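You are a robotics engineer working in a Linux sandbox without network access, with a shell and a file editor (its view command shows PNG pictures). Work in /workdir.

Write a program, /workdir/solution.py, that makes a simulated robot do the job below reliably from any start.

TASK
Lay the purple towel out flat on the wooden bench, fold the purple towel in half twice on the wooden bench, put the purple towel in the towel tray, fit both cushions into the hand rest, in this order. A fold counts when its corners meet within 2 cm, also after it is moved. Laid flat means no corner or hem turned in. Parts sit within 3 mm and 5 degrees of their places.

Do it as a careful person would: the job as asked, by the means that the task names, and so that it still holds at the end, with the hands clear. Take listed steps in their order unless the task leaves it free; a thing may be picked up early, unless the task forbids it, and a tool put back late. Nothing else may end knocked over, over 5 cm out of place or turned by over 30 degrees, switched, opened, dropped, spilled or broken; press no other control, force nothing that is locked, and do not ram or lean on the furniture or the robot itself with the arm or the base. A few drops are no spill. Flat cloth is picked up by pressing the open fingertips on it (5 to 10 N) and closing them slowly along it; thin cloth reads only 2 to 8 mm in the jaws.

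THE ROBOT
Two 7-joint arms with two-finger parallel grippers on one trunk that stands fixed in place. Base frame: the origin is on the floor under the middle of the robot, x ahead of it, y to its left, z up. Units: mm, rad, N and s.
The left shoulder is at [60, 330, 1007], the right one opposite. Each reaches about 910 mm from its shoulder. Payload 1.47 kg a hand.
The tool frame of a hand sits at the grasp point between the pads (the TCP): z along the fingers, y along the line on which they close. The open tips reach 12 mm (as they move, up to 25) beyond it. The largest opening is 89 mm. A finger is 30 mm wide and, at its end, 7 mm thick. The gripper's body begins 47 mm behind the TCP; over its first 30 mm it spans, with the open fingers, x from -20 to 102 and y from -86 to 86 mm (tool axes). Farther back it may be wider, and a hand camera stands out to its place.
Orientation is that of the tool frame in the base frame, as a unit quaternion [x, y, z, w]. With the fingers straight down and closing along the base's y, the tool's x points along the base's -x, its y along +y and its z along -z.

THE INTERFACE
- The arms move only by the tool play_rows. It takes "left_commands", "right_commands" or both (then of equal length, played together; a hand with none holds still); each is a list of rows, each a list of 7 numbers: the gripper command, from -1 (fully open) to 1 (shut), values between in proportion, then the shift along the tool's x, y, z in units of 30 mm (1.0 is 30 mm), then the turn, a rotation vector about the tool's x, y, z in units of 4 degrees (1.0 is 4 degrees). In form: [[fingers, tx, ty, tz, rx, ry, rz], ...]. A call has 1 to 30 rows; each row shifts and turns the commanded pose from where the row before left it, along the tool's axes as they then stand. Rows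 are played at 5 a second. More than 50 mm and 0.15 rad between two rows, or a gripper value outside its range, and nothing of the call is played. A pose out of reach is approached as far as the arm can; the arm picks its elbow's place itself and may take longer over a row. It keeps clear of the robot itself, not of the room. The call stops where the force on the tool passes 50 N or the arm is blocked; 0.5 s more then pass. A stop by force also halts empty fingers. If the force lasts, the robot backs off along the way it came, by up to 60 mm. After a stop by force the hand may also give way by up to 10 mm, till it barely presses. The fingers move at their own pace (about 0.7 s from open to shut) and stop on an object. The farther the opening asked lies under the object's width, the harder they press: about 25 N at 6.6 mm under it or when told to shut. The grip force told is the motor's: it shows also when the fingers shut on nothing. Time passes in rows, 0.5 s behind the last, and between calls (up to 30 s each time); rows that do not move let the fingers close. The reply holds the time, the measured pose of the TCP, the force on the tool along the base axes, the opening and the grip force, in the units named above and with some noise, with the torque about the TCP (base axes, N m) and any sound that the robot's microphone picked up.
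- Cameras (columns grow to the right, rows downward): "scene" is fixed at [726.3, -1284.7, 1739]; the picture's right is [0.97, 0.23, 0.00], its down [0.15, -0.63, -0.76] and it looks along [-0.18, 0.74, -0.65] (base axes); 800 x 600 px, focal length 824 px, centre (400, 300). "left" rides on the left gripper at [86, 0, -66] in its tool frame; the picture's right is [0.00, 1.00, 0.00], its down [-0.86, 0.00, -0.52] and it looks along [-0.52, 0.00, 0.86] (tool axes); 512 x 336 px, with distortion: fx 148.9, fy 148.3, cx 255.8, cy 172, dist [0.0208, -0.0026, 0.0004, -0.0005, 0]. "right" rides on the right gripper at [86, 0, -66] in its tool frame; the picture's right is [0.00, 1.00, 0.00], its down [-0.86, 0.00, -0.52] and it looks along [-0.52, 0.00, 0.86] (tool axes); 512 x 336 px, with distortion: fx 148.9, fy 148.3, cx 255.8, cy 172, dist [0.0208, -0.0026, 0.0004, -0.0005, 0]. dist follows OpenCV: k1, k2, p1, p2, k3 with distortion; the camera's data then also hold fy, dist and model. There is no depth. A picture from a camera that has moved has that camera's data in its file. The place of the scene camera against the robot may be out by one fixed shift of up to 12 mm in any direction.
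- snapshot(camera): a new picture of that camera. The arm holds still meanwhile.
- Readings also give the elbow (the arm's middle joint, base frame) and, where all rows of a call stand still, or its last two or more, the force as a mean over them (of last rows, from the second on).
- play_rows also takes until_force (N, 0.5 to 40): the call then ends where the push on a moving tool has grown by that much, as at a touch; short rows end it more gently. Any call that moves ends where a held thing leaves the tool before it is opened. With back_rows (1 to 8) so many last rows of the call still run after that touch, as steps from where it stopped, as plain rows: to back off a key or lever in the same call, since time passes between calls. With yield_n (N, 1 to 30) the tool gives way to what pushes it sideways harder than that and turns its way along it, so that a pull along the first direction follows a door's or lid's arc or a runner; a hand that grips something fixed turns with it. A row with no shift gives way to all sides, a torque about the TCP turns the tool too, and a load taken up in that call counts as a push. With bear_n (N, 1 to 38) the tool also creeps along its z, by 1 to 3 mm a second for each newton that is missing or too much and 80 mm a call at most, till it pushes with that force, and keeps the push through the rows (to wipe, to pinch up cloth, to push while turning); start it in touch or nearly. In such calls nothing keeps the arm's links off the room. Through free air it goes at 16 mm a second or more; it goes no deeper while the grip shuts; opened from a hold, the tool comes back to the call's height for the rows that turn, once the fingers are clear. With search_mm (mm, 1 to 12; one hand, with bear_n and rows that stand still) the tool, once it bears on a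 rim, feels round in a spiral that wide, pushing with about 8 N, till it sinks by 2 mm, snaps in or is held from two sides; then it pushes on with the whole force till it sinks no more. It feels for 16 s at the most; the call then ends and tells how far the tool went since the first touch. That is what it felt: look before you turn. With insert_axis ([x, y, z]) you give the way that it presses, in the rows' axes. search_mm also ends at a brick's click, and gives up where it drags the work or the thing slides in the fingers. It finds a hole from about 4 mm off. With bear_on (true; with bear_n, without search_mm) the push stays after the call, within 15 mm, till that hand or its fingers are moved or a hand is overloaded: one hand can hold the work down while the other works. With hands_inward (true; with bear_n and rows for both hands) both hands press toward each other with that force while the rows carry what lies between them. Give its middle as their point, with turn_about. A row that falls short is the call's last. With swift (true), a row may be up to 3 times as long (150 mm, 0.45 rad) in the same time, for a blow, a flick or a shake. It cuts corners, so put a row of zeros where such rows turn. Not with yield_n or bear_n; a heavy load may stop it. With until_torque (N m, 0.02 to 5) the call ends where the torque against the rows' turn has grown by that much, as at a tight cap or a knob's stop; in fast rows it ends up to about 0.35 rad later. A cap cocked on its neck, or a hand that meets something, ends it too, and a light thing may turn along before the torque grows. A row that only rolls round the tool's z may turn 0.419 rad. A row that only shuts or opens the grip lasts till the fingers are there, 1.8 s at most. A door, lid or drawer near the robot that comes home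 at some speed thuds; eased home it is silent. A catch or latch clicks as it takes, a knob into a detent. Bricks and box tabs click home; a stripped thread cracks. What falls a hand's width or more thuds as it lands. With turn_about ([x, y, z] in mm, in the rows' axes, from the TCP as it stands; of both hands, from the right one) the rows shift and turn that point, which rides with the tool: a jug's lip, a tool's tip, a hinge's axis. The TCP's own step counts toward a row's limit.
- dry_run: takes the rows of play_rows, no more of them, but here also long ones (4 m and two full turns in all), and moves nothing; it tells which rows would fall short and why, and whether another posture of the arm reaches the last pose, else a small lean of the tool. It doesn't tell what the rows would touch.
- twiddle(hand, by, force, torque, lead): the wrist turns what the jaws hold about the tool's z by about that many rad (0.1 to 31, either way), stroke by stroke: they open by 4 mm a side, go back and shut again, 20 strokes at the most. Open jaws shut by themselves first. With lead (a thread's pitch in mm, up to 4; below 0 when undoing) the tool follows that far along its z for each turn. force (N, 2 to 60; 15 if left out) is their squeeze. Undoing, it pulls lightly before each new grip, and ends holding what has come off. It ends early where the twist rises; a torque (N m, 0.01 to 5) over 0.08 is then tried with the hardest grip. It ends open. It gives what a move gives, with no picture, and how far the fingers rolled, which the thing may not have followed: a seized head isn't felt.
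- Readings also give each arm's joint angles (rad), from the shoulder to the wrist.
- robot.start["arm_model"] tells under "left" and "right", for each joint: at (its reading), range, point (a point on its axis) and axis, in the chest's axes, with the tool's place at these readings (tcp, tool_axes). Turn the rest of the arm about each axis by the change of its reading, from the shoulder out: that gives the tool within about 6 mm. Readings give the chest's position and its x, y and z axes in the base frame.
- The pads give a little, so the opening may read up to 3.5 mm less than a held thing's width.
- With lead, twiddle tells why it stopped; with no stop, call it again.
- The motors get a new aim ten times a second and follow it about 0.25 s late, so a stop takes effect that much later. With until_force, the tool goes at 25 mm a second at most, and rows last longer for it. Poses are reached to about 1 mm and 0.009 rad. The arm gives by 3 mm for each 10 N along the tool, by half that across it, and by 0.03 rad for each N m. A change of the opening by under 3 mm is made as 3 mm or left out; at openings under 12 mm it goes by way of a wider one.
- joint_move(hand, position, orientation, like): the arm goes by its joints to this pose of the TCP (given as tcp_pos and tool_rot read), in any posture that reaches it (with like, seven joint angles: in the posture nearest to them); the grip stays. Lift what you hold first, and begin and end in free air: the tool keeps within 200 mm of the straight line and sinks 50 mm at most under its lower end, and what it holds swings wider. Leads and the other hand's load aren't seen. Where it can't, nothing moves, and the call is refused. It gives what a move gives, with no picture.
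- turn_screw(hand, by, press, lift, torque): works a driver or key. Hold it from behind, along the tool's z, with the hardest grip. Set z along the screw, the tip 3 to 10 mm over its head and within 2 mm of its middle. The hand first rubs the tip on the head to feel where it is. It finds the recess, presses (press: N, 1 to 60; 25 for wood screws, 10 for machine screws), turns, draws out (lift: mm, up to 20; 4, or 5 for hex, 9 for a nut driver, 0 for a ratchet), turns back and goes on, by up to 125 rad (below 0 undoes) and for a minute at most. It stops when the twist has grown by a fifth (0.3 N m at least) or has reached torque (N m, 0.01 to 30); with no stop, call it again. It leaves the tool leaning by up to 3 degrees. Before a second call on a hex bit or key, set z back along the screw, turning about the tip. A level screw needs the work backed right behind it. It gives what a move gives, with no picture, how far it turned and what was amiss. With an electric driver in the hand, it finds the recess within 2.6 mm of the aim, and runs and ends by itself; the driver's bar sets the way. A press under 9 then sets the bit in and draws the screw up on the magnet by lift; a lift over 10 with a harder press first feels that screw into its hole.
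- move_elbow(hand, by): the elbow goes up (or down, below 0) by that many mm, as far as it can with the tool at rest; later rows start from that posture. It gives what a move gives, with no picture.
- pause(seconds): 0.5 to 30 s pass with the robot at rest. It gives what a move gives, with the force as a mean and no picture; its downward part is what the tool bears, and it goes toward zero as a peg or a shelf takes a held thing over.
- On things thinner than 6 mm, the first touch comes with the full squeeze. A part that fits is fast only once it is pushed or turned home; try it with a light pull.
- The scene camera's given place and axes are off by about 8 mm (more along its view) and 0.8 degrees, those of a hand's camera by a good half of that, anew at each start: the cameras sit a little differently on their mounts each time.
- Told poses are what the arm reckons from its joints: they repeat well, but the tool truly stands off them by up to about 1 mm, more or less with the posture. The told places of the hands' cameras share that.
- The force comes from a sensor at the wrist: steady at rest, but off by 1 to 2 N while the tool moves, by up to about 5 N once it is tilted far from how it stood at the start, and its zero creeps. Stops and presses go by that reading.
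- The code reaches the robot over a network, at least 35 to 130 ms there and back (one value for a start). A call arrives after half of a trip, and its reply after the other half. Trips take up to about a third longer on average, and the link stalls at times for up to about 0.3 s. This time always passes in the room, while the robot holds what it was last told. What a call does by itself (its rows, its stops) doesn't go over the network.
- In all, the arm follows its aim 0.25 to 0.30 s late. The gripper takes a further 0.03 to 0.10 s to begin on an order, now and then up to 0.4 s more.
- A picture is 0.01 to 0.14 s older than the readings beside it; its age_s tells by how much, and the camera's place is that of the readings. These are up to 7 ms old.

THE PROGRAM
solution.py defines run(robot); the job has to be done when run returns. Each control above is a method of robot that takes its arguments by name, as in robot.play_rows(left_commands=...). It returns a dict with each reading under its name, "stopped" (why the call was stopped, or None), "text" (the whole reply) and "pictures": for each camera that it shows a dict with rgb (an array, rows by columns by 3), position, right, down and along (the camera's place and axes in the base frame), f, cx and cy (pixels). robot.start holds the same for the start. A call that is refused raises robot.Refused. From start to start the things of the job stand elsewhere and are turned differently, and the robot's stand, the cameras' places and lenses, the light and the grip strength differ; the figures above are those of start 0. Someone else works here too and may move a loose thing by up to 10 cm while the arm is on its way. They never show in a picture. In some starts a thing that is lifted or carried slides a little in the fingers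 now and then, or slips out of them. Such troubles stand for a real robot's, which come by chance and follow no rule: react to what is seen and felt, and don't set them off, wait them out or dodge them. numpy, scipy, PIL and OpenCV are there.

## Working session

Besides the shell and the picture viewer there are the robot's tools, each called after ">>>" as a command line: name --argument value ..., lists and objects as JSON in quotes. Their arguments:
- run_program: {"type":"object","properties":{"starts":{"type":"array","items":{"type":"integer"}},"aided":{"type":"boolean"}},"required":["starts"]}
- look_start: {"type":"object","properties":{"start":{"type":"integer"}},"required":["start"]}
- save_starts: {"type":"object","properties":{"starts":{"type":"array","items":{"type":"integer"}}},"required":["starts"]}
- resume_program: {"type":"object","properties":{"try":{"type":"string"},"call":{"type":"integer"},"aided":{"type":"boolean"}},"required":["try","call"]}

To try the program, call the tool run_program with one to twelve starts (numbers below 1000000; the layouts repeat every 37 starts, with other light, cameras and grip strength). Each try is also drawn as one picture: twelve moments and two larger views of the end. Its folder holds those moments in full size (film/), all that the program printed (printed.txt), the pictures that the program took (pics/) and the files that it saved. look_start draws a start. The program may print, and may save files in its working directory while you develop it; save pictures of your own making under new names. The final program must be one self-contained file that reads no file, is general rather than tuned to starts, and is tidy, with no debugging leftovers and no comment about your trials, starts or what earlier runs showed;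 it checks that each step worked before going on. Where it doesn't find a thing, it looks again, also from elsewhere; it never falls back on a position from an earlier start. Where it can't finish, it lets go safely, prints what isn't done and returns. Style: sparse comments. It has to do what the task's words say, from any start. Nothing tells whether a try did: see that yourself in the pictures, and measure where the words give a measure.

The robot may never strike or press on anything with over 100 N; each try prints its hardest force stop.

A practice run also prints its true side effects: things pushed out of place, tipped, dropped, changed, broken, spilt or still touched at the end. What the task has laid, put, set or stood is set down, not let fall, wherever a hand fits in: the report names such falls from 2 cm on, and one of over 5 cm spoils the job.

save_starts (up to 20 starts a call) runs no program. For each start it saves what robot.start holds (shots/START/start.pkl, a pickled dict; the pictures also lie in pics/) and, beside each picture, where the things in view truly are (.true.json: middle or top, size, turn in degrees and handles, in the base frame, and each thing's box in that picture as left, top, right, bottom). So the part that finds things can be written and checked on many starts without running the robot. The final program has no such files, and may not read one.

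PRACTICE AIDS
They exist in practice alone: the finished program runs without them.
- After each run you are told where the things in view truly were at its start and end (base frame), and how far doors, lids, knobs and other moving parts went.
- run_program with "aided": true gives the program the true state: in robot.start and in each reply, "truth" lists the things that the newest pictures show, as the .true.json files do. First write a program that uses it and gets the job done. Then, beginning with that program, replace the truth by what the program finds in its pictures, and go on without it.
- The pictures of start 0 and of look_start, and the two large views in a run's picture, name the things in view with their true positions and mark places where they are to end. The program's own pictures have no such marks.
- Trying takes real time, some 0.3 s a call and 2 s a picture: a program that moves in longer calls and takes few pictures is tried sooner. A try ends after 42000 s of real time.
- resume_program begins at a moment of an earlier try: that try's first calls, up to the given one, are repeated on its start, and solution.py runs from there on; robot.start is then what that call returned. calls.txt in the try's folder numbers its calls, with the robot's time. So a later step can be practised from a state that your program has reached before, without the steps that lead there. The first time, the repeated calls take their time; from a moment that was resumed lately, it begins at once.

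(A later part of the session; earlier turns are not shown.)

```bash
cd /workdir && ls -la src dev runs | head -100 && wc -l src/*.py
```

```text
dev:
total 92
drwxr-xr-x  2 agent agent 4096 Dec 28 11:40 .
drwxr-xr-x 10 agent agent 4096 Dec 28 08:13 ..
-rw-r--r--  1 agent agent  501 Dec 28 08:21 build.py
-rw-r--r--  1 agent agent 1887 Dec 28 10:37 d.py
-rw-r--r--  1 agent agent 1034 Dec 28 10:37 decide.py
-rw-r--r--  1 agent agent  183 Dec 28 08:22 e1.py
-rw-r--r--  1 agent agent 1176 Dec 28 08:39 e2.py
-rw-r--r--  1 agent agent 3307 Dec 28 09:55 e3.py
-rw-r--r--  1 agent agent 1450 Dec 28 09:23 e4.py
-rw-r--r--  1 agent agent 1076 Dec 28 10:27 e5.py
-rw-r--r--  1 agent agent  579 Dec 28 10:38 e6.py
-rw-r--r--  1 agent agent  309 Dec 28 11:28 e7.py
-rw-r--r--  1 agent agent 4080 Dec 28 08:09 fing.pkl
-rw-r--r--  1 agent agent 1794 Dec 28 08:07 fing.py
-rw-r--r--  1 agent agent 3776 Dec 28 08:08 fing2.py
-rw-r--r--  1 agent agent 4107 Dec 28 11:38 hooks.py
-rw-r--r--  1 agent agent 6058 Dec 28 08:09 lib0.py
-rw-r--r--  1 agent agent  737 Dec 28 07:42 mont.py
-rw-r--r--  1 agent agent 1021 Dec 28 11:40 sc.py
-rw-r--r--  1 agent agent 2003 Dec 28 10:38 sm.py
-rw-r--r--  1 agent agent  541 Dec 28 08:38 views.py

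runs:
total 236
drwxr-xr-x 59 agent agent 4096 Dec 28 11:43 .
drwxr-xr-x 10 agent agent 4096 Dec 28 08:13 ..
drwxr-xr-x  4 agent agent 4096 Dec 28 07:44 003_start0
drwxr-xr-x  4 agent agent 4096 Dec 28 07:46 004_start0
drwxr-xr-x  4 agent agent 4096 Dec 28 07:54 005_start0
drwxr-xr-x  4 agent agent 4096 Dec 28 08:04 006_start3
drwxr-xr-x  4 agent agent 4096 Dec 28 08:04 006_start30
drwxr-xr-x  4 agent agent 4096 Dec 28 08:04 006_start4
drwxr-xr-x  4 agent agent 4096 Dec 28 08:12 007_start0
drwxr-xr-x  4 agent agent 4096 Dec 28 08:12 007_start1
drwxr-xr-x  4 agent agent 4096 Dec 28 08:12 007_start16
drwxr-xr-x  4 agent agent 4096 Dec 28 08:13 007_start18
drwxr-xr-x  4 agent agent 4096 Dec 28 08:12 007_start2
drwxr-xr-x  4 agent agent 4096 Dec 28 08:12 007_start25
drwxr-xr-x  4 agent agent 4096 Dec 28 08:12 007_start31
drwxr-xr-x  4 agent agent 4096 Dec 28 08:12 007_start34
drwxr-xr-x  4 agent agent 4096 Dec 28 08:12 007_start4
drwxr-xr-x  4 agent agent 4096 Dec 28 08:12 007_start6
drwxr-xr-x  4 agent agent 4096 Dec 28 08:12 007_start7
drwxr-xr-x  4 agent agent 4096 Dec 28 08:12 007_start9
drwxr-xr-x  4 agent agent 4096 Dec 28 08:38 008_start0
drwxr-xr-x  4 agent agent 4096 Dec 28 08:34 008_start3
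drwxr-xr-x  4 agent agent 4096 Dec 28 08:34 008_start30
drwxr-xr-x  4 agent agent 4096 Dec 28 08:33 008_start4
drwxr-xr-x  4 agent agent 4096 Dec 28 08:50 009_start3
drwxr-xr-x  4 agent agent 4096 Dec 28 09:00 010_start30
drwxr-xr-x  4 agent agent 4096 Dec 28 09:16 011_start0
drwxr-xr-x  4 agent agent 4096 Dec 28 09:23 011_start3
drwxr-xr-x  4 agent agent 4096 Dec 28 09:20 011_start30
drwxr-xr-x  4 agent agent 4096 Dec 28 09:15 011_start4
drwxr-xr-x  4 agent agent 4096 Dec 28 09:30 012_start30
drwxr-xr-x  4 agent agent 4096 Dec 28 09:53 013_start0
drwxr-xr-x  4 agent agent 4096 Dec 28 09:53 013_start3
drwxr-xr-x  4 agent agent 4096 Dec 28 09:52 013_start30
drwxr-xr-x  4 agent agent 4096 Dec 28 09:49 013_start4
drwxr-xr-x  4 agent agent 4096 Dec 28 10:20 014_start0
drwxr-xr-x  4 agent agent 4096 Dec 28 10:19 014_start3
drwxr-xr-x  4 agent agent 4096 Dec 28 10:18 014_start30
drwxr-xr-x  4 agent agent 4096 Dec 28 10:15 014_start4
drwxr-xr-x  4 agent agent 4096 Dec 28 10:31 015_start0
drwxr-xr-x  4 agent agent 4096 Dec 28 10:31 015_start3
drwxr-xr-x  4 agent agent 4096 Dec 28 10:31 015_start30
drwxr-xr-x  4 agent agent 4096 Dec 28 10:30 015_start4
drwxr-xr-x  4 agent agent 4096 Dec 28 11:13 016_start0
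drwxr-xr-x  4 agent agent 4096 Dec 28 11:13 016_start30
drwxr-xr-x  4 agent agent 4096 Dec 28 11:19 016_start4
drwxr-xr-x  4 agent agent 4096 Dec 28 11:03 016_start9
drwxr-xr-x  4 agent agent 4096 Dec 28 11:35 017_start0
drwxr-xr-x  4 agent agent 4096 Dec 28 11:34 017_start18
drwxr-xr-x  4 agent agent 4096 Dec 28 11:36 017_start22
drwxr-xr-x  4 agent agent 4096 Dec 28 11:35 017_start9
drwxr-xr-x  4 agent agent 4096 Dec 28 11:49 018_start0
drwxr-xr-x  4 agent agent 4096 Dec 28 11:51 018_start1
drwxr-xr-x  4 agent agent 4096 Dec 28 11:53 018_start18
drwxr-xr-x  4 agent agent 4096 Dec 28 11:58 018_start20
drwxr-xr-x  4 agent agent 4096 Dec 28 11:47 018_start22
drwxr-xr-x  4 agent agent 4096 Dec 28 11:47 018_start33
drwxr-xr-x  4 agent agent 4096 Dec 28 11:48 018_start34
drwxr-xr-x  4 agent agent 4096 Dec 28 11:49 018_start9

src:
total 80
drwxr-xr-x  2 agent agent  4096 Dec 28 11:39 .
drwxr-xr-x 10 agent agent  4096 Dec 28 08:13 ..
-rw-r--r--  1 agent agent  6486 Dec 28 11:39 a_vision.py
-rw-r--r--  1 agent agent  3463 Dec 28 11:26 b_plan.py
-rw-r--r--  1 agent agent  4223 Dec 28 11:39 c_things.py
-rw-r--r--  1 agent agent  6015 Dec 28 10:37 c_towel.py
-rw-r--r--  1 agent agent  7651 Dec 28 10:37 d_arms.py
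-rw-r--r--  1 agent agent  3428 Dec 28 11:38 f_cell.py
-rw-r--r--  1 agent agent 10117 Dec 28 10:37 g_cloth.py
-rw-r--r--  1 agent agent  5571 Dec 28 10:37 h_fold.py
-rw-r--r--  1 agent agent  9017 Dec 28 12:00 i_cushions.py
  162 src/a_vision.py
   78 src/b_plan.py
   81 src/c_things.py
  120 src/c_towel.py
  165 src/d_arms.py
   80 src/f_cell.py
  202 src/g_cloth.py
  100 src/h_fold.py
  176 src/i_cushions.py
 1164 total
```

```bash
cd /workdir && cat src/a_vision.py src/b_plan.py src/c_towel.py
```

```text
"""Flatten a towel, fold it twice, put it in its tray, then seat two cushions in a hand rest."""
from itertools import product

import cv2
import numpy as np
from scipy import ndimage
from scipy.optimize import least_squares
from scipy.spatial.transform import Rotation

HANDS = ("left", "right")
SHOULDER = {"left": np.array([60.0, 330, 1007]), "right": np.array([60.0, -330, 1007])}
OPEN = 89.0
TRAY, REST, CUSHION = np.array([[270.0, 220, 22], [188, 65, 58], [81, 53, 33]])
POCKET, POCKET_STEP, PAD_LEVEL = np.array([85.5, 56.5]), 46.0, 25.0
LENS = np.array([86.4, 0.0, -67.0])
LENS_AXES = np.array([[0, 1, 0], [-0.8558, 0, -0.5173], [-0.5173, 0, 0.8558]]).T
# Outline of one open finger in the tool frame: two ends, outward side, number of probes.
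FINGER_EDGES = [
    ((15.07, -46.5, 11.5), (15.07, -50.0, 11.5), (0, 0, 1), 3),
    ((11.0, -44.53, 11.63), (-11.0, -44.53, 11.63), (0, 1, 0), 8),
    ((-14.21, -44.48, 8.0), (-14.21, -44.48, -20.0), (0, 1, 0), 8),
    ((16.03, -51.33, 10.0), (16.03, -51.33, -1.0), (0, -1, 0), 6),
    ((8.27, -58.14, -6.0), (8.27, -58.14, -17.0), (0, -1, 0), 6),
    ((8.53, -63.31, -32.98), (8.62, -71.05, -40.89), (0, -1, 1), 8),
]
OUTLINE_BIAS = np.array([0, -0.2, 2.2, 0.6, -0.1, 0])


def unit(v):
    v = np.asarray(v, float)
    return v / np.maximum(np.linalg.norm(v, axis=-1, keepdims=True), 1e-9)


def norm(v):
    return np.linalg.norm(v, axis=-1)


def ray(degrees):
    a = np.radians(degrees)
    return np.stack([np.cos(a), np.sin(a)], -1)


def bearing(v):
    v = np.asarray(v, float)
    return np.degrees(np.arctan2(v[..., 1], v[..., 0]))


def wrap(degrees, period=360):
    return (degrees + period / 2) % period - period / 2


def across(v):
    v = np.asarray(v, float)
    return np.stack([-v[..., 1], v[..., 0]], -1)


def turned(v, degrees):
    return v[..., :1] * ray(degrees) + v[..., 1:] * ray(np.add(degrees, 90))


def raised(xy, z):
    xy = np.asarray(xy, float)[..., :2]
    return np.concatenate([xy, np.broadcast_to(z, xy.shape[:-1])[..., None]], -1)


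def disc(radius):
    return cv2.getStructuringElement(cv2.MORPH_ELLIPSE, (2 * radius + 1,) * 2)


def sample(image, uv):
    at = [uv[..., 1], uv[..., 0]]
    if image.ndim == 2:
        return ndimage.map_coordinates(image, at, order=1, mode="nearest")
    return np.stack([sample(image[..., k], uv) for k in range(image.shape[2])], -1)


class View:
    """A picture with its camera; mount is the hand camera's offset (mm, centiradians)."""

    def __init__(self, picture, mount=None):
        self.rgb = picture["rgb"].astype(np.float32)
        self.focal = np.array([picture["f"], picture.get("fy", picture["f"])])
        self.centre = np.array([picture["cx"], picture["cy"]])
        self.dist = np.array(picture.get("dist", np.zeros(5)), float)
        self.axes = np.array([picture[k] for k in ("right", "down", "along")], float).T
        self.place = np.array(picture["position"], float)
        if mount is not None:
            self.place = self.place + self.axes @ mount[:3]
            self.axes = self.axes @ Rotation.from_rotvec(mount[3:] / 100).as_matrix()

    def project(self, points):
        q = (points - self.place) @ self.axes
        depth = np.maximum(q[..., 2], 1e-3)
        u, v = np.clip(q[..., 0] / depth, -2.5, 2.5), np.clip(q[..., 1] / depth, -2.5, 2.5)
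        k1, k2, p1, p2, k3 = self.dist
        r = u * u + v * v
        gain = 1 + r * (k1 + r * (k2 + r * k3))
        bent = [u * gain + 2 * p1 * u * v + p2 * (r + 2 * u * u), v * gain + p1 * (r + 2 * v * v) + 2 * p2 * u * v]
        return np.stack(bent, -1) * self.focal + self.centre

    def to_plane(self, uv, z):
        q = ((np.asarray(uv, float) - self.centre) / self.focal).reshape(-1, 1, 2)
        q = cv2.undistortPoints(q, np.eye(3), self.dist).reshape(np.shape(uv))
        d = raised(q, 1.0) @ self.axes.T
        return (self.place + d * ((z - self.place[2]) / np.minimum(d[..., 2:], -1e-3)))[..., :2]

    def inside(self, uv, margin=1):
        h, w = self.rgb.shape[:2]
        return (uv >= margin).all(-1) & (uv[..., 0] < w - 1 - margin) & (uv[..., 1] < h - 1 - margin)


def finger_probes():
    rows = []
    for a, b, out, count in FINGER_EDGES:
        for mirror in ((1, 1, 1), (1, -1, 1)):
            for p in np.linspace(a, b, count):
                rows.append(np.array([p, unit(np.subtract(b, a)), out]) * mirror)
    return np.moveaxis(np.array(rows), 1, 0)


def edge_normals(view, points, along, out):
    uv = view.project(points)
    n = unit(across(view.project(points + 0.1 * along) - uv))
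    return uv, n * np.sign((n * (view.project(points + 0.1 * out) - uv)).sum(-1))[..., None]


def strongest_rise(image, uv, n, span):
    """Place and size of the steepest rise of image along each normal."""
    steps = np.arange(-span - 1, span + 1.01, 0.25)
    profile = sample(image, uv[:, None] + steps[:, None] * n[:, None])
    rise = profile[:, 8:] - profile[:, :-8]
    best = rise.argmax(1)
    j, i = np.clip(best, 2, rise.shape[1] - 3), np.arange(len(uv))
    a, b, c = rise[i, j - 2], rise[i, j], rise[i, j + 2]
    shift = steps[j + 4] + 0.5 * np.clip(0.5 * (a - c) / np.minimum(a - 2 * b + c, -1e-6), -1, 1)
    return uv + shift[:, None] * n, np.where(best == j, b, 0)


def calibrate(picture):
    """Mount offset of a hand camera from the outline of its open fingers."""
    own = dict(picture, position=LENS, right=LENS_AXES[:, 0], down=LENS_AXES[:, 1], along=LENS_AXES[:, 2])
    points, along, out = finger_probes()
    view = View(own)
    light = np.clip((cv2.GaussianBlur(view.rgb.max(2), (0, 0), 1.0) - 55) / 40, 0, 1)
    grey = cv2.GaussianBlur(view.rgb.mean(2), (0, 0), 0.7)
    _, n = edge_normals(view, points, along, out)
    side = np.arange(-10, 10.1, 1.25)
    shifts = np.stack(np.meshgrid(side, side, np.arange(-18, 18.1, 2)), -1).reshape(-1, 3)
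    uv = view.project(points - (shifts @ LENS_AXES.T)[:, None])
    score = (sample(light, uv + 2.5 * n) - sample(light, uv - 2.5 * n)).mean(1)
    mount = np.r_[shifts[score.argmax()], 0, 0, 0]
    for span in (4, 3, 2):
        uv, n = edge_normals(View(own, mount), points, along, out)
        found, rise = strongest_rise(grey, uv, n, span)
        good = (rise > 15) & view.inside(uv, 3)

        def misfit(m):
            off = ((View(own, m).project(points) - found) * n).sum(1)
            return np.r_[off[good] / 0.25, m[:3] / 5, m[3:] / 0.5]

        mount = least_squares(misfit, mount, loss="soft_l1").x
    return mount - OUTLINE_BIAS


class Plan:
    """A view flattened onto a level plane. Rows run along x, columns along y."""

    def __init__(self, view, low, high, z, cell=1.0):
        self.low, self.cell, self.z = np.array(low, float), cell, z
        axes = [np.arange(a, b, cell) for a, b in zip(low, high)]
        self.xy = np.stack(np.meshgrid(*axes, indexing="ij"), -1)
        uv = view.project(raised(self.xy, z)).astype(np.float32)
        self.seen = view.inside(uv)
        self.rgb = cv2.remap(cv2.GaussianBlur(view.rgb, (0, 0), 0.6), uv, None, cv2.INTER_LINEAR)
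        log = np.log(self.rgb + 8)
        self.light = log[..., 1]
        tint = log[..., [2, 0]] - log[..., 1:2] - wood_tint(view)
        self.blue, self.red = tint[..., 0], tint[..., 1]
        lit = self.seen & (self.rgb.max(2) > 45)
        self.wood = lit & (np.abs(self.blue) < 0.11) & (np.abs(self.red) < 0.08)
        self.purple = lit & (self.blue > 0.42) & (self.red < 0.06) & (self.red > -0.16)
        self.pink = lit & (self.blue > 0.22) & (self.red > 0.09)
        self.grey = lit & (np.abs(self.blue - 0.29) < 0.12) & (self.red < -0.09)
        self.gold = lit & (self.blue < -0.11)
        self.glint = lit & (self.rgb[..., 1] > 225) & (self.rgb[..., 2] < 215)

    def at(self, layer, xy):
        return sample(layer.astype(np.float32), ((np.asarray(xy) - self.low) / self.cell)[..., ::-1])

    def outline(self, mask):
        """Anticlockwise outline of the largest blob, a point a millimetre."""
        found, _ = cv2.findContours(mask.astype(np.uint8), cv2.RETR_EXTERNAL, cv2.CHAIN_APPROX_NONE)
        line = max(found, key=cv2.contourArea)[:, 0, ::-1] * self.cell + self.low
        line = ndimage.gaussian_filter1d(line, 1.2, axis=0, mode="wrap")
        if cv2.contourArea(line.astype(np.float32), True) < 0:
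            line = line[::-1]
        line = np.vstack([line, line[:1]])
        arc = np.r_[0, np.cumsum(norm(np.diff(line, axis=0)))]
        return np.stack([np.interp(np.arange(0, arc[-1], 1.0), arc, c) for c in line.T], -1)


def wood_tint(view):
    log = np.log(cv2.blur(view.rgb, (3, 3))[::3, ::3].reshape(-1, 3) + 8)
    tint = log[:, [2, 0]] - log[:, 1:2]
    mode = np.array([-0.34, 0.2])
    for radius in (0.18, 0.1, 0.06, 0.05):
        near = tint[(norm(tint - mode) < radius) & (log[:, 1] > 4)]
        if len(near) > 50:
            mode = np.median(near, 0)
    return mode


def blobs(mask, least):
    """Masks of the connected parts with at least so many cells, largest first."""
    count, labels, stats, _ = cv2.connectedComponentsWithStats(mask.astype(np.uint8))
    order = sorted(range(1, count), key=lambda k: -stats[k, cv2.CC_STAT_AREA])
    return [labels == k for k in order if stats[k, cv2.CC_STAT_AREA] >= least]


def opened(mask, radius):
    return cv2.morphologyEx(mask.astype(np.uint8), cv2.MORPH_OPEN, disc(radius)) > 0


def closed(mask, radius):
    return cv2.morphologyEx(mask.astype(np.uint8), cv2.MORPH_CLOSE, disc(radius)) > 0


def grown(mask, radius):
    return cv2.dilate(mask.astype(np.uint8), disc(radius)) > 0


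def fit_line(points):
    """Middle, direction (first to last point) and scatter of points along a line."""
    middle = points.mean(0)
    _, spread, axes = np.linalg.svd(points - middle, full_matrices=False)
    return middle, axes[0] * np.sign(axes[0] @ (points[-1] - points[0]) + 1e-9), spread[1] / len(points) ** 0.5


def crossing(p, d, q, e):
    return p + d * ((q - p) @ across(e)) / (d @ across(e))


class Tip:
    """A point of the towel's outline that sticks out; grade tells how much it looks like a flat corner."""

    def __init__(self, line, index):
        self.index = index
        self.point = line[index]
        arms = [line[(index + sign * np.arange(6, 40)) % len(line)] for sign in (-1, 1)]
        fits = [fit_line(arm) for arm in arms]
        self.hems = np.array([fit[1] for fit in fits])
        self.angle = np.degrees(np.arccos(np.clip(self.hems[0] @ self.hems[1], -1, 1)))
        self.out = across(unit(self.hems[0] - self.hems[1]))
        blunt = 20.0
        if 25 < self.angle < 150:
            apex = crossing(*fits[0][:2], *fits[1][:2])
            blunt = norm(line - apex).min()
            if blunt < 6:
                self.point = apex
        self.runs = [straight_run(line, index, sign) for sign in (-1, 1)]
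        flaw = ((self.angle - 90) / 13) ** 2 + (max(blunt - 2.5, 0) / 2.5) ** 2
        flaw += sum((max(fit[2] - 0.35, 0) / 0.6) ** 2 for fit in fits)
        self.grade = np.exp(-flaw / 2) * (0.4 + 0.6 * min(min(self.runs) / 90, 1))
        self.long, self.sure = 0, 0.0

    def read_stripes(self, spots, slopes):
        """The long hem is the one that crosses the stripes."""
        near = slopes[norm(spots - self.point) < 135]
        votes = ((near @ self.hems.T) ** 2).sum(0)
        self.long = int(votes.argmax())
        self.sure = abs(votes[0] - votes[1]) / (votes.sum() + 4) * min(self.grade / 0.4, 1)

    def points_at(self, other, within):
        off = wrap(bearing(other.point - self.point) - bearing(self.hems[self.long]))
        return np.exp(-(off / within) ** 2)

    def hem_end(self, line):
        """A place to take the long hem, short of where it leaves the outline."""
        sign = 2 * self.long - 1
        end = Tip(line, (self.index + sign * (self.runs[self.long] - 35)) % len(line))
        end.out = unit(end.out + 0.3 * self.hems[self.long])
        return end


def straight_run(line, index, sign):
    """How far the outline goes on from a point without a kink."""
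    ahead = line[(index + sign * np.arange(4, min(len(line), 470))) % len(line)]
    heading = np.unwrap(bearing(ahead[14:] - ahead[:-14]), period=360)
    kinks = np.flatnonzero((np.abs(heading[14:] - heading[:-14]) > 19) | (np.abs(heading[14:] - heading[0]) > 40))
    return 4 + (kinks[0] + 21 if len(kinks) else len(ahead))


class Towel:
    """The towel as one picture shows it from above."""

    def __init__(self, plan, mask, pale):
        self.plan, self.mask, self.pale = plan, mask, pale
        self.line = plan.outline(mask)
        self.middle = plan.xy[mask].mean(0)
        self.area = mask.sum() * plan.cell ** 2
        turn = wrap(bearing(np.roll(self.line, -13, 0) - self.line) - bearing(self.line - np.roll(self.line, 13, 0)))
        peaks = np.flatnonzero((turn == ndimage.maximum_filter1d(turn, 31, mode="wrap")) & (turn > 30))
        self.tips = [Tip(self.line, k) for k in peaks]
        slopes = np.stack(np.gradient(ndimage.gaussian_filter(pale.astype(float), 2)), -1)[mask]
        for tip in self.tips:
            tip.read_stripes(plan.xy[mask], slopes)

    def quad(self):
        """Near left, near right, far right and far left corner, and how far the outline strays from that figure."""
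        line = self.line
        ends = [np.argmax(line @ ray(way)) for way in (135, -135, -45, 45)]
        sides = [line[(a + np.arange((b - a) % len(line))) % len(line)] for a, b in zip(ends, np.roll(ends, -1))]
        if min(len(side) for side in sides) < 70:
            return line[ends], np.inf
        corners = np.array([crossing(*fit_line(sides[k - 1][-90:-8])[:2], *fit_line(sides[k][8:90])[:2]) for k in range(4)])
        bows = [np.abs((side - a) @ across(unit(b - a))).max() for side, a, b in zip(sides, corners, np.roll(corners, -1, 0))]
        return corners, max(0.6 * max(bows), max(norm(line - corner).min() for corner in corners))

    def shaped(self, width, depth, within, flaw):
        """The corners, if the outline is a rectangle of that size (across and along the robot's view)."""
        corners, stray = self.quad()
        sides = norm(corners - np.roll(corners, -1, 0))
        note("sides", sides, round(stray, 1), round(self.area / width / depth, 2))  # dev
        fits = (np.abs(sides - [width, depth, width, depth]) < np.tile(within, 2)).all()
        return corners if fits and stray < flaw and self.area > 0.92 * width * depth else None


def cloth_masks(plan):
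    """Where the plan shows the towel, and where its stripes."""
    core = opened(plan.purple, 2)
    level = np.median(plan.light[core]) if core.any() else 0
    pale = plan.seen & (plan.blue > 0.15) & (plan.red < -0.05) & (plan.blue < 0.42) & (plan.light > level - 0.15)
    dyed = plan.seen & (plan.blue > 0.25) & (plan.red < 0.09) & (plan.light > level - 1.1)
    mask = closed(opened((pale & grown(core, 26)) | (dyed & grown(core, 6)), 1), 2)
    return mask, opened(pale & mask & (plan.red < -0.1), 2)


def towel_in(view, z, low=(150, -800), high=(1000, 750)):
    rough = Plan(view, low, high, z, 4.0)
    parts = blobs(closed(opened(rough.purple, 1), 5), 300)
    if not parts:
        return None
    spots = rough.xy[parts[0]]
    plan = Plan(view, spots.min(0) - 50, spots.max(0) + 50, z)
    mask, pale = cloth_masks(plan)
    mask = ndimage.binary_fill_holes(blobs(mask, 1)[0])
    return Towel(plan, mask, pale & mask)


def corner_in(view, z, guess, outs):
    """The towel's corner near a guess, from the reach of its two hems; the guess if they are not plain to see."""
    plan = Plan(view, guess - 60, guess + 60, z)
    offsets = (plan.xy[cloth_masks(plan)[0]] - guess) @ np.transpose(outs)
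    reach = []
    for out, along in (offsets.T, offsets.T[::-1]):
        band = out[(along > -34) & (along < -14) & (out < 30)]
        if len(band) < 300:
            return guess
        reach.append(np.sort(band)[-60] + 2.5)
    return guess + np.linalg.solve(outs, reach) if np.abs(reach).max() < 22 else guess
```

```bash
cd /workdir && cat src/d_arms.py src/f_cell.py
```

```text
def pose(point, turn, lean=(0, 0)):
    """TCP, bearing of the camera side, and the fingers' lean from straight down (degrees toward x and y)."""
    return np.r_[point, turn, lean].astype(float)


def frame(at):
    lean = Rotation.from_rotvec([at[5], -at[4], 0], degrees=True)
    return (lean * Rotation.from_euler("xz", [180, at[3]], degrees=True)).as_matrix()


def shifted(at, by):
    return at + np.r_[by, np.zeros(6 - len(by))]


def tip_length(opening):
    return float(np.interp(opening, [0, 20, 40, 60, 89], [24.4, 25, 24, 20.9, 12.1]))


def heading(hand, point):
    return bearing(np.asarray(point)[:2] - SHOULDER[hand][:2])


def wrist_turn(hand, point, turn, period=180, near=None):
    """The equivalent turn that is nearest to the middle of the wrist's range."""
    near = heading(hand, point) if near is None else near
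    return near + wrap(turn - near, period)


def wrist_turns(grips):
    """Half turns to add to each hand's (point, turn) stations, to spare the wrists and keep the cameras apart."""
    def strain(extra):
        ways = [[(np.asarray(p), t + e) for p, t in way] for way, e in zip(grips.values(), extra)]
        worst = [max(abs(t - heading(hand, p)) for p, t in way) for hand, way in zip(grips, ways)]
        cost = sum(w + 10 * max(w - 125, 0) for w in worst)
        for (p, t), (q, u) in zip(*ways) if len(ways) == 2 else ():
            cost += 3 * max(150 - norm(p + 90 * ray(t) - q - 90 * ray(u)), 0)
        return cost
    return dict(zip(grips, min(product(range(-540, 541, 180), repeat=len(grips)), key=strain)))


def wrist(hand, at):
    """The wrist's place, seen from the shoulder."""
    return at[:3] - 247 * frame(at)[:, 2] - SHOULDER[hand]


def slack(hand, at):
    """How much of the arm's length is left at this pose."""
    axis, reach = frame(at)[:, 2], wrist(hand, at)
    along = reach @ axis
    return 630 - np.hypot(along, norm(reach - along * axis) - 76)


class Arms:
    def __init__(self, robot):
        self.robot = robot
        self.state = robot.start
        self.model = robot.start["arm_model"]
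        self.jaws = {hand: OPEN for hand in HANDS}

    def read(self, hand, name):
        return np.array(self.state[f"{hand}_{name}"], float)

    def at(self, hand):
        point = self.read(hand, "tcp_pos")
        axes = Rotation.from_quat(self.read(hand, "tool_rot")).as_matrix()
        lean = unit(axes[:2, 2]) * np.degrees(np.arccos(np.clip(-axes[2, 2], -1, 1)))
        upright = Rotation.from_rotvec([-lean[1], lean[0], 0], degrees=True).as_matrix() @ axes
        roll = np.degrees(self.read(hand, "joint angles")[6]) * (1 if hand == "left" else -1)
        return pose(point, wrist_turn(hand, point, bearing(upright[:, 0]), 360, heading(hand, point) + roll), lean)

    def swivel(self, hand):
        """Degrees by which the elbow has swung out of the arm's upright plane."""
        axis = unit(wrist(hand, self.at(hand)))
        side = unit(np.cross(axis, [0, 0, 1]))
        elbow = self.read(hand, "elbow") - SHOULDER[hand]
        return abs(bearing([elbow @ np.cross(side, axis), elbow @ side]))

    def posture(self, hand, at):
        """Joint angles for a pose with the elbow on top."""
        model = {key: np.array(value) for key, value in self.model[hand].items()}

        def misfit(angles):
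            point, axes = model["tcp"], model["tool_axes"].T
            turns = Rotation.from_rotvec(model["axis"] * (angles - model["at"])[:, None]).as_matrix()
            for turn, pivot in zip(turns[::-1], model["point"][::-1]):
                point, axes = turn @ (point - pivot) + pivot, turn @ axes
            return np.r_[point + (0, 0, SHOULDER[hand][2]) - at[:3], 300 * (axes - frame(at)).ravel(), 50 * angles[2]]

        side, way = 1 if hand == "left" else -1, heading(hand, at)
        return least_squares(misfit, np.radians([-side * way, 15, 0, 100, 0, 70, side * (at[3] - way)])).x

    def raise_elbow(self, hand):
        """Brings the arm back into its upright plane; for free air only."""
        if self.swivel(hand) > 12 or abs(self.read(hand, "joint angles")[2]) > 0.35:
            note("raise", hand, round(self.swivel(hand)))  # dev
            try:
                self.state = self.robot.joint_move(
                    hand=hand, position=self.read(hand, "tcp_pos").tolist(),
                    orientation=self.read(hand, "tool_rot").tolist(), like=self.posture(hand, self.at(hand)).tolist())
            except self.robot.Refused:
                self.state = self.robot.move_elbow(hand=hand, by=250)
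                note("refused", hand)  # dev

    def play(self, rows, **options):
        self.state = self.robot.play_rows(**{f"{hand}_commands": rows[hand] for hand in rows}, **options)
        return not self.state["stopped"]

    def row(self, hand, start=None, end=None):
        step = np.zeros(6)
        if start is not None:
            axes = frame(start)
            step[:3] = axes.T @ (end[:3] - start[:3]) / 30
            step[3:] = Rotation.from_matrix(axes.T @ frame(end)).as_rotvec(degrees=True) / 4
        return [float(np.clip(1 - 2 * self.jaws[hand] / OPEN, -1, 1))] + step.tolist()

    def move(self, ways, step=45, **options):
        """Takes the hands together through their poses; False if something stopped them."""
        ways = {hand: np.vstack([self.at(hand), way]) for hand, way in ways.items()}
        legs = np.abs(np.diff(list(ways.values()), axis=1))
        cost = np.maximum(norm(legs[..., :3]) / step, (legs[..., 3] + norm(legs[..., 4:])) / 7.5).max(0)
        clock = np.r_[0, np.cumsum(np.maximum(np.ceil(cost), 1))]
        ticks = np.arange(clock[-1] + 1)
        ways = {hand: np.stack([np.interp(ticks, clock, c) for c in way.T], -1) for hand, way in ways.items()}
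        first = 0
        while first < len(ticks) - 1:
            low = [hand for hand in ways if self.swivel(hand) > 30]
            for hand in low:
                note("swivel", hand, self.swivel(hand), self.at(hand))  # dev
                self.state = self.robot.move_elbow(hand=hand, by=250)
            count = 5 if any(self.swivel(hand) > 30 for hand in low) else 30
            parts = {hand: way[first:first + count + 1] for hand, way in ways.items()}
            if not self.play({h: [self.row(h, a, b) for a, b in zip(p, p[1:])] for h, p in parts.items()}, **options):
                return False
            first += count
        return True

    def shift(self, hands, by, step=45, **options):
        return self.move({hand: shifted(self.at(hand), by) for hand in hands}, step, **options)

    def grip(self, hands, *openings, **options):
        rows = {hand: [] for hand in hands}
        for opening in openings:
            for hand in hands:
                self.jaws[hand] = opening
                rows[hand].append(self.row(hand))
        return self.play(rows, **options)

    def sweep(self, still, start, end, **options):
        """Opens or shuts the jaws step by step, while the finger on the given side stays where it is."""
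        stages = np.linspace(max(start, 4), max(end, 4), 5)
        rows = {}
        for hand, side in still.items():
            at = self.at(hand)
            axis = frame(at)[:, 1]
            step = shifted(at, axis * np.sign(axis[:2] @ side) * (stages[0] - stages[1]) / 2)
            rows[hand] = []
            for k, opening in enumerate([start, *stages[1:-1], end]):
                self.jaws[hand] = opening
                rows[hand].append(self.row(hand, at, step) if k < 4 else self.row(hand))
        return self.play(rows, **options)

    def width(self, hand):
        return float(self.read(hand, "gripper_width"))


OVERVIEWS = [(690, -430), (500, -480), (760, -250), (680, -640), (520, -220)]


class Unfinished(Exception):
    pass


class Cell(Arms):
    """The arms with their cameras, over the bench."""

    def __init__(self, robot):
        super().__init__(robot)
        self.mount = {hand: calibrate(robot.start["pictures"][hand]) for hand in HANDS}
        self.top = 740.0
        self.place = np.array([540.0, 50.0])

    def picture(self, hand):
        return View(self.robot.snapshot(camera=hand)["pictures"][hand], self.mount[hand])

    def over(self, xy, height, turn, lean=(0, 0)):
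        """Pose with the shut fingertips at this height over the bench."""
        at = pose(raised(xy, self.top + height), turn, lean)
        return shifted(at, -frame(at)[:, 2] * tip_length(0))

    def viewpoint(self, hand, xy, height):
        """Pose from which the camera takes in the bench round a spot, with the arm neither folded nor stretched."""
        def tilted(tilt):
            at = pose(np.zeros(3), 0, (tilt, 0))
            ahead = height * np.tan(np.radians(max(12 - tilt, 0)))
            return shifted(at, raised(xy + (ahead, 0), self.top + height) - frame(at) @ LENS)

        def strain(at):
            return abs(at[4] - 12) + max(400 - norm(wrist(hand, at)[:2]), 0) + max(10 - slack(hand, at), 0)

        at = min(map(tilted, range(-12, 34, 3)), key=strain)
        while slack(hand, at) < 5:
            at = shifted(at, np.outer([-10, 0, 1.5], ray(heading(hand, at))).ravel())
        return at

    def parked(self, hand):
        return pose([450, 220, self.top + 400] if hand == "left" else [450, -400, self.top + 360], 0)

    def travel(self, goals, clear=130):
        """Goes to the goals by a way above all that stands on the bench; a hand with no goal parks."""
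        goals = {hand: goals.get(hand, self.parked(hand)) for hand in HANDS}
        rise, across_to = {}, {}
        for hand, goal in goals.items():
            rise[hand], across_to[hand] = self.at(hand), goal.copy()
            for at in (rise[hand], across_to[hand]):
                at[2] = max(at[2], self.top + clear)
        if max(rise[hand][2] - self.at(hand)[2] for hand in HANDS) > 10:
            self.move(rise)
        for hand in HANDS:
            self.raise_elbow(hand)
        if not self.move(across_to):
            return False
        for hand in HANDS:
            self.raise_elbow(hand)
        down = {hand: goal for hand, goal in goals.items() if goal[2] < across_to[hand][2]}
        return not down or self.move(down)

    def look(self, hand, xy, height):
        self.jaws = {hand: OPEN for hand in HANDS}
        self.travel({hand: self.viewpoint(hand, np.asarray(xy, float), height)})
        return self.picture(hand)

    def locate(self, finder, name, height, hint=None):
        """Looks for a thing, from elsewhere if need be, until it is seen lying right under the camera."""
        spots = list(OVERVIEWS)
        for _ in range(len(spots) + 6):
            if hint is None and not spots:
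                break
            view = self.look("right", spots.pop(0), 360) if hint is None else self.look("right", hint, height)
            box = finder(view, self.top)
            if box is not None and hint is not None and norm(box.middle - hint) < 12:
                return box, view
            hint = None if box is None else box.middle
        raise Unfinished(f"the {name} is not in sight")
```

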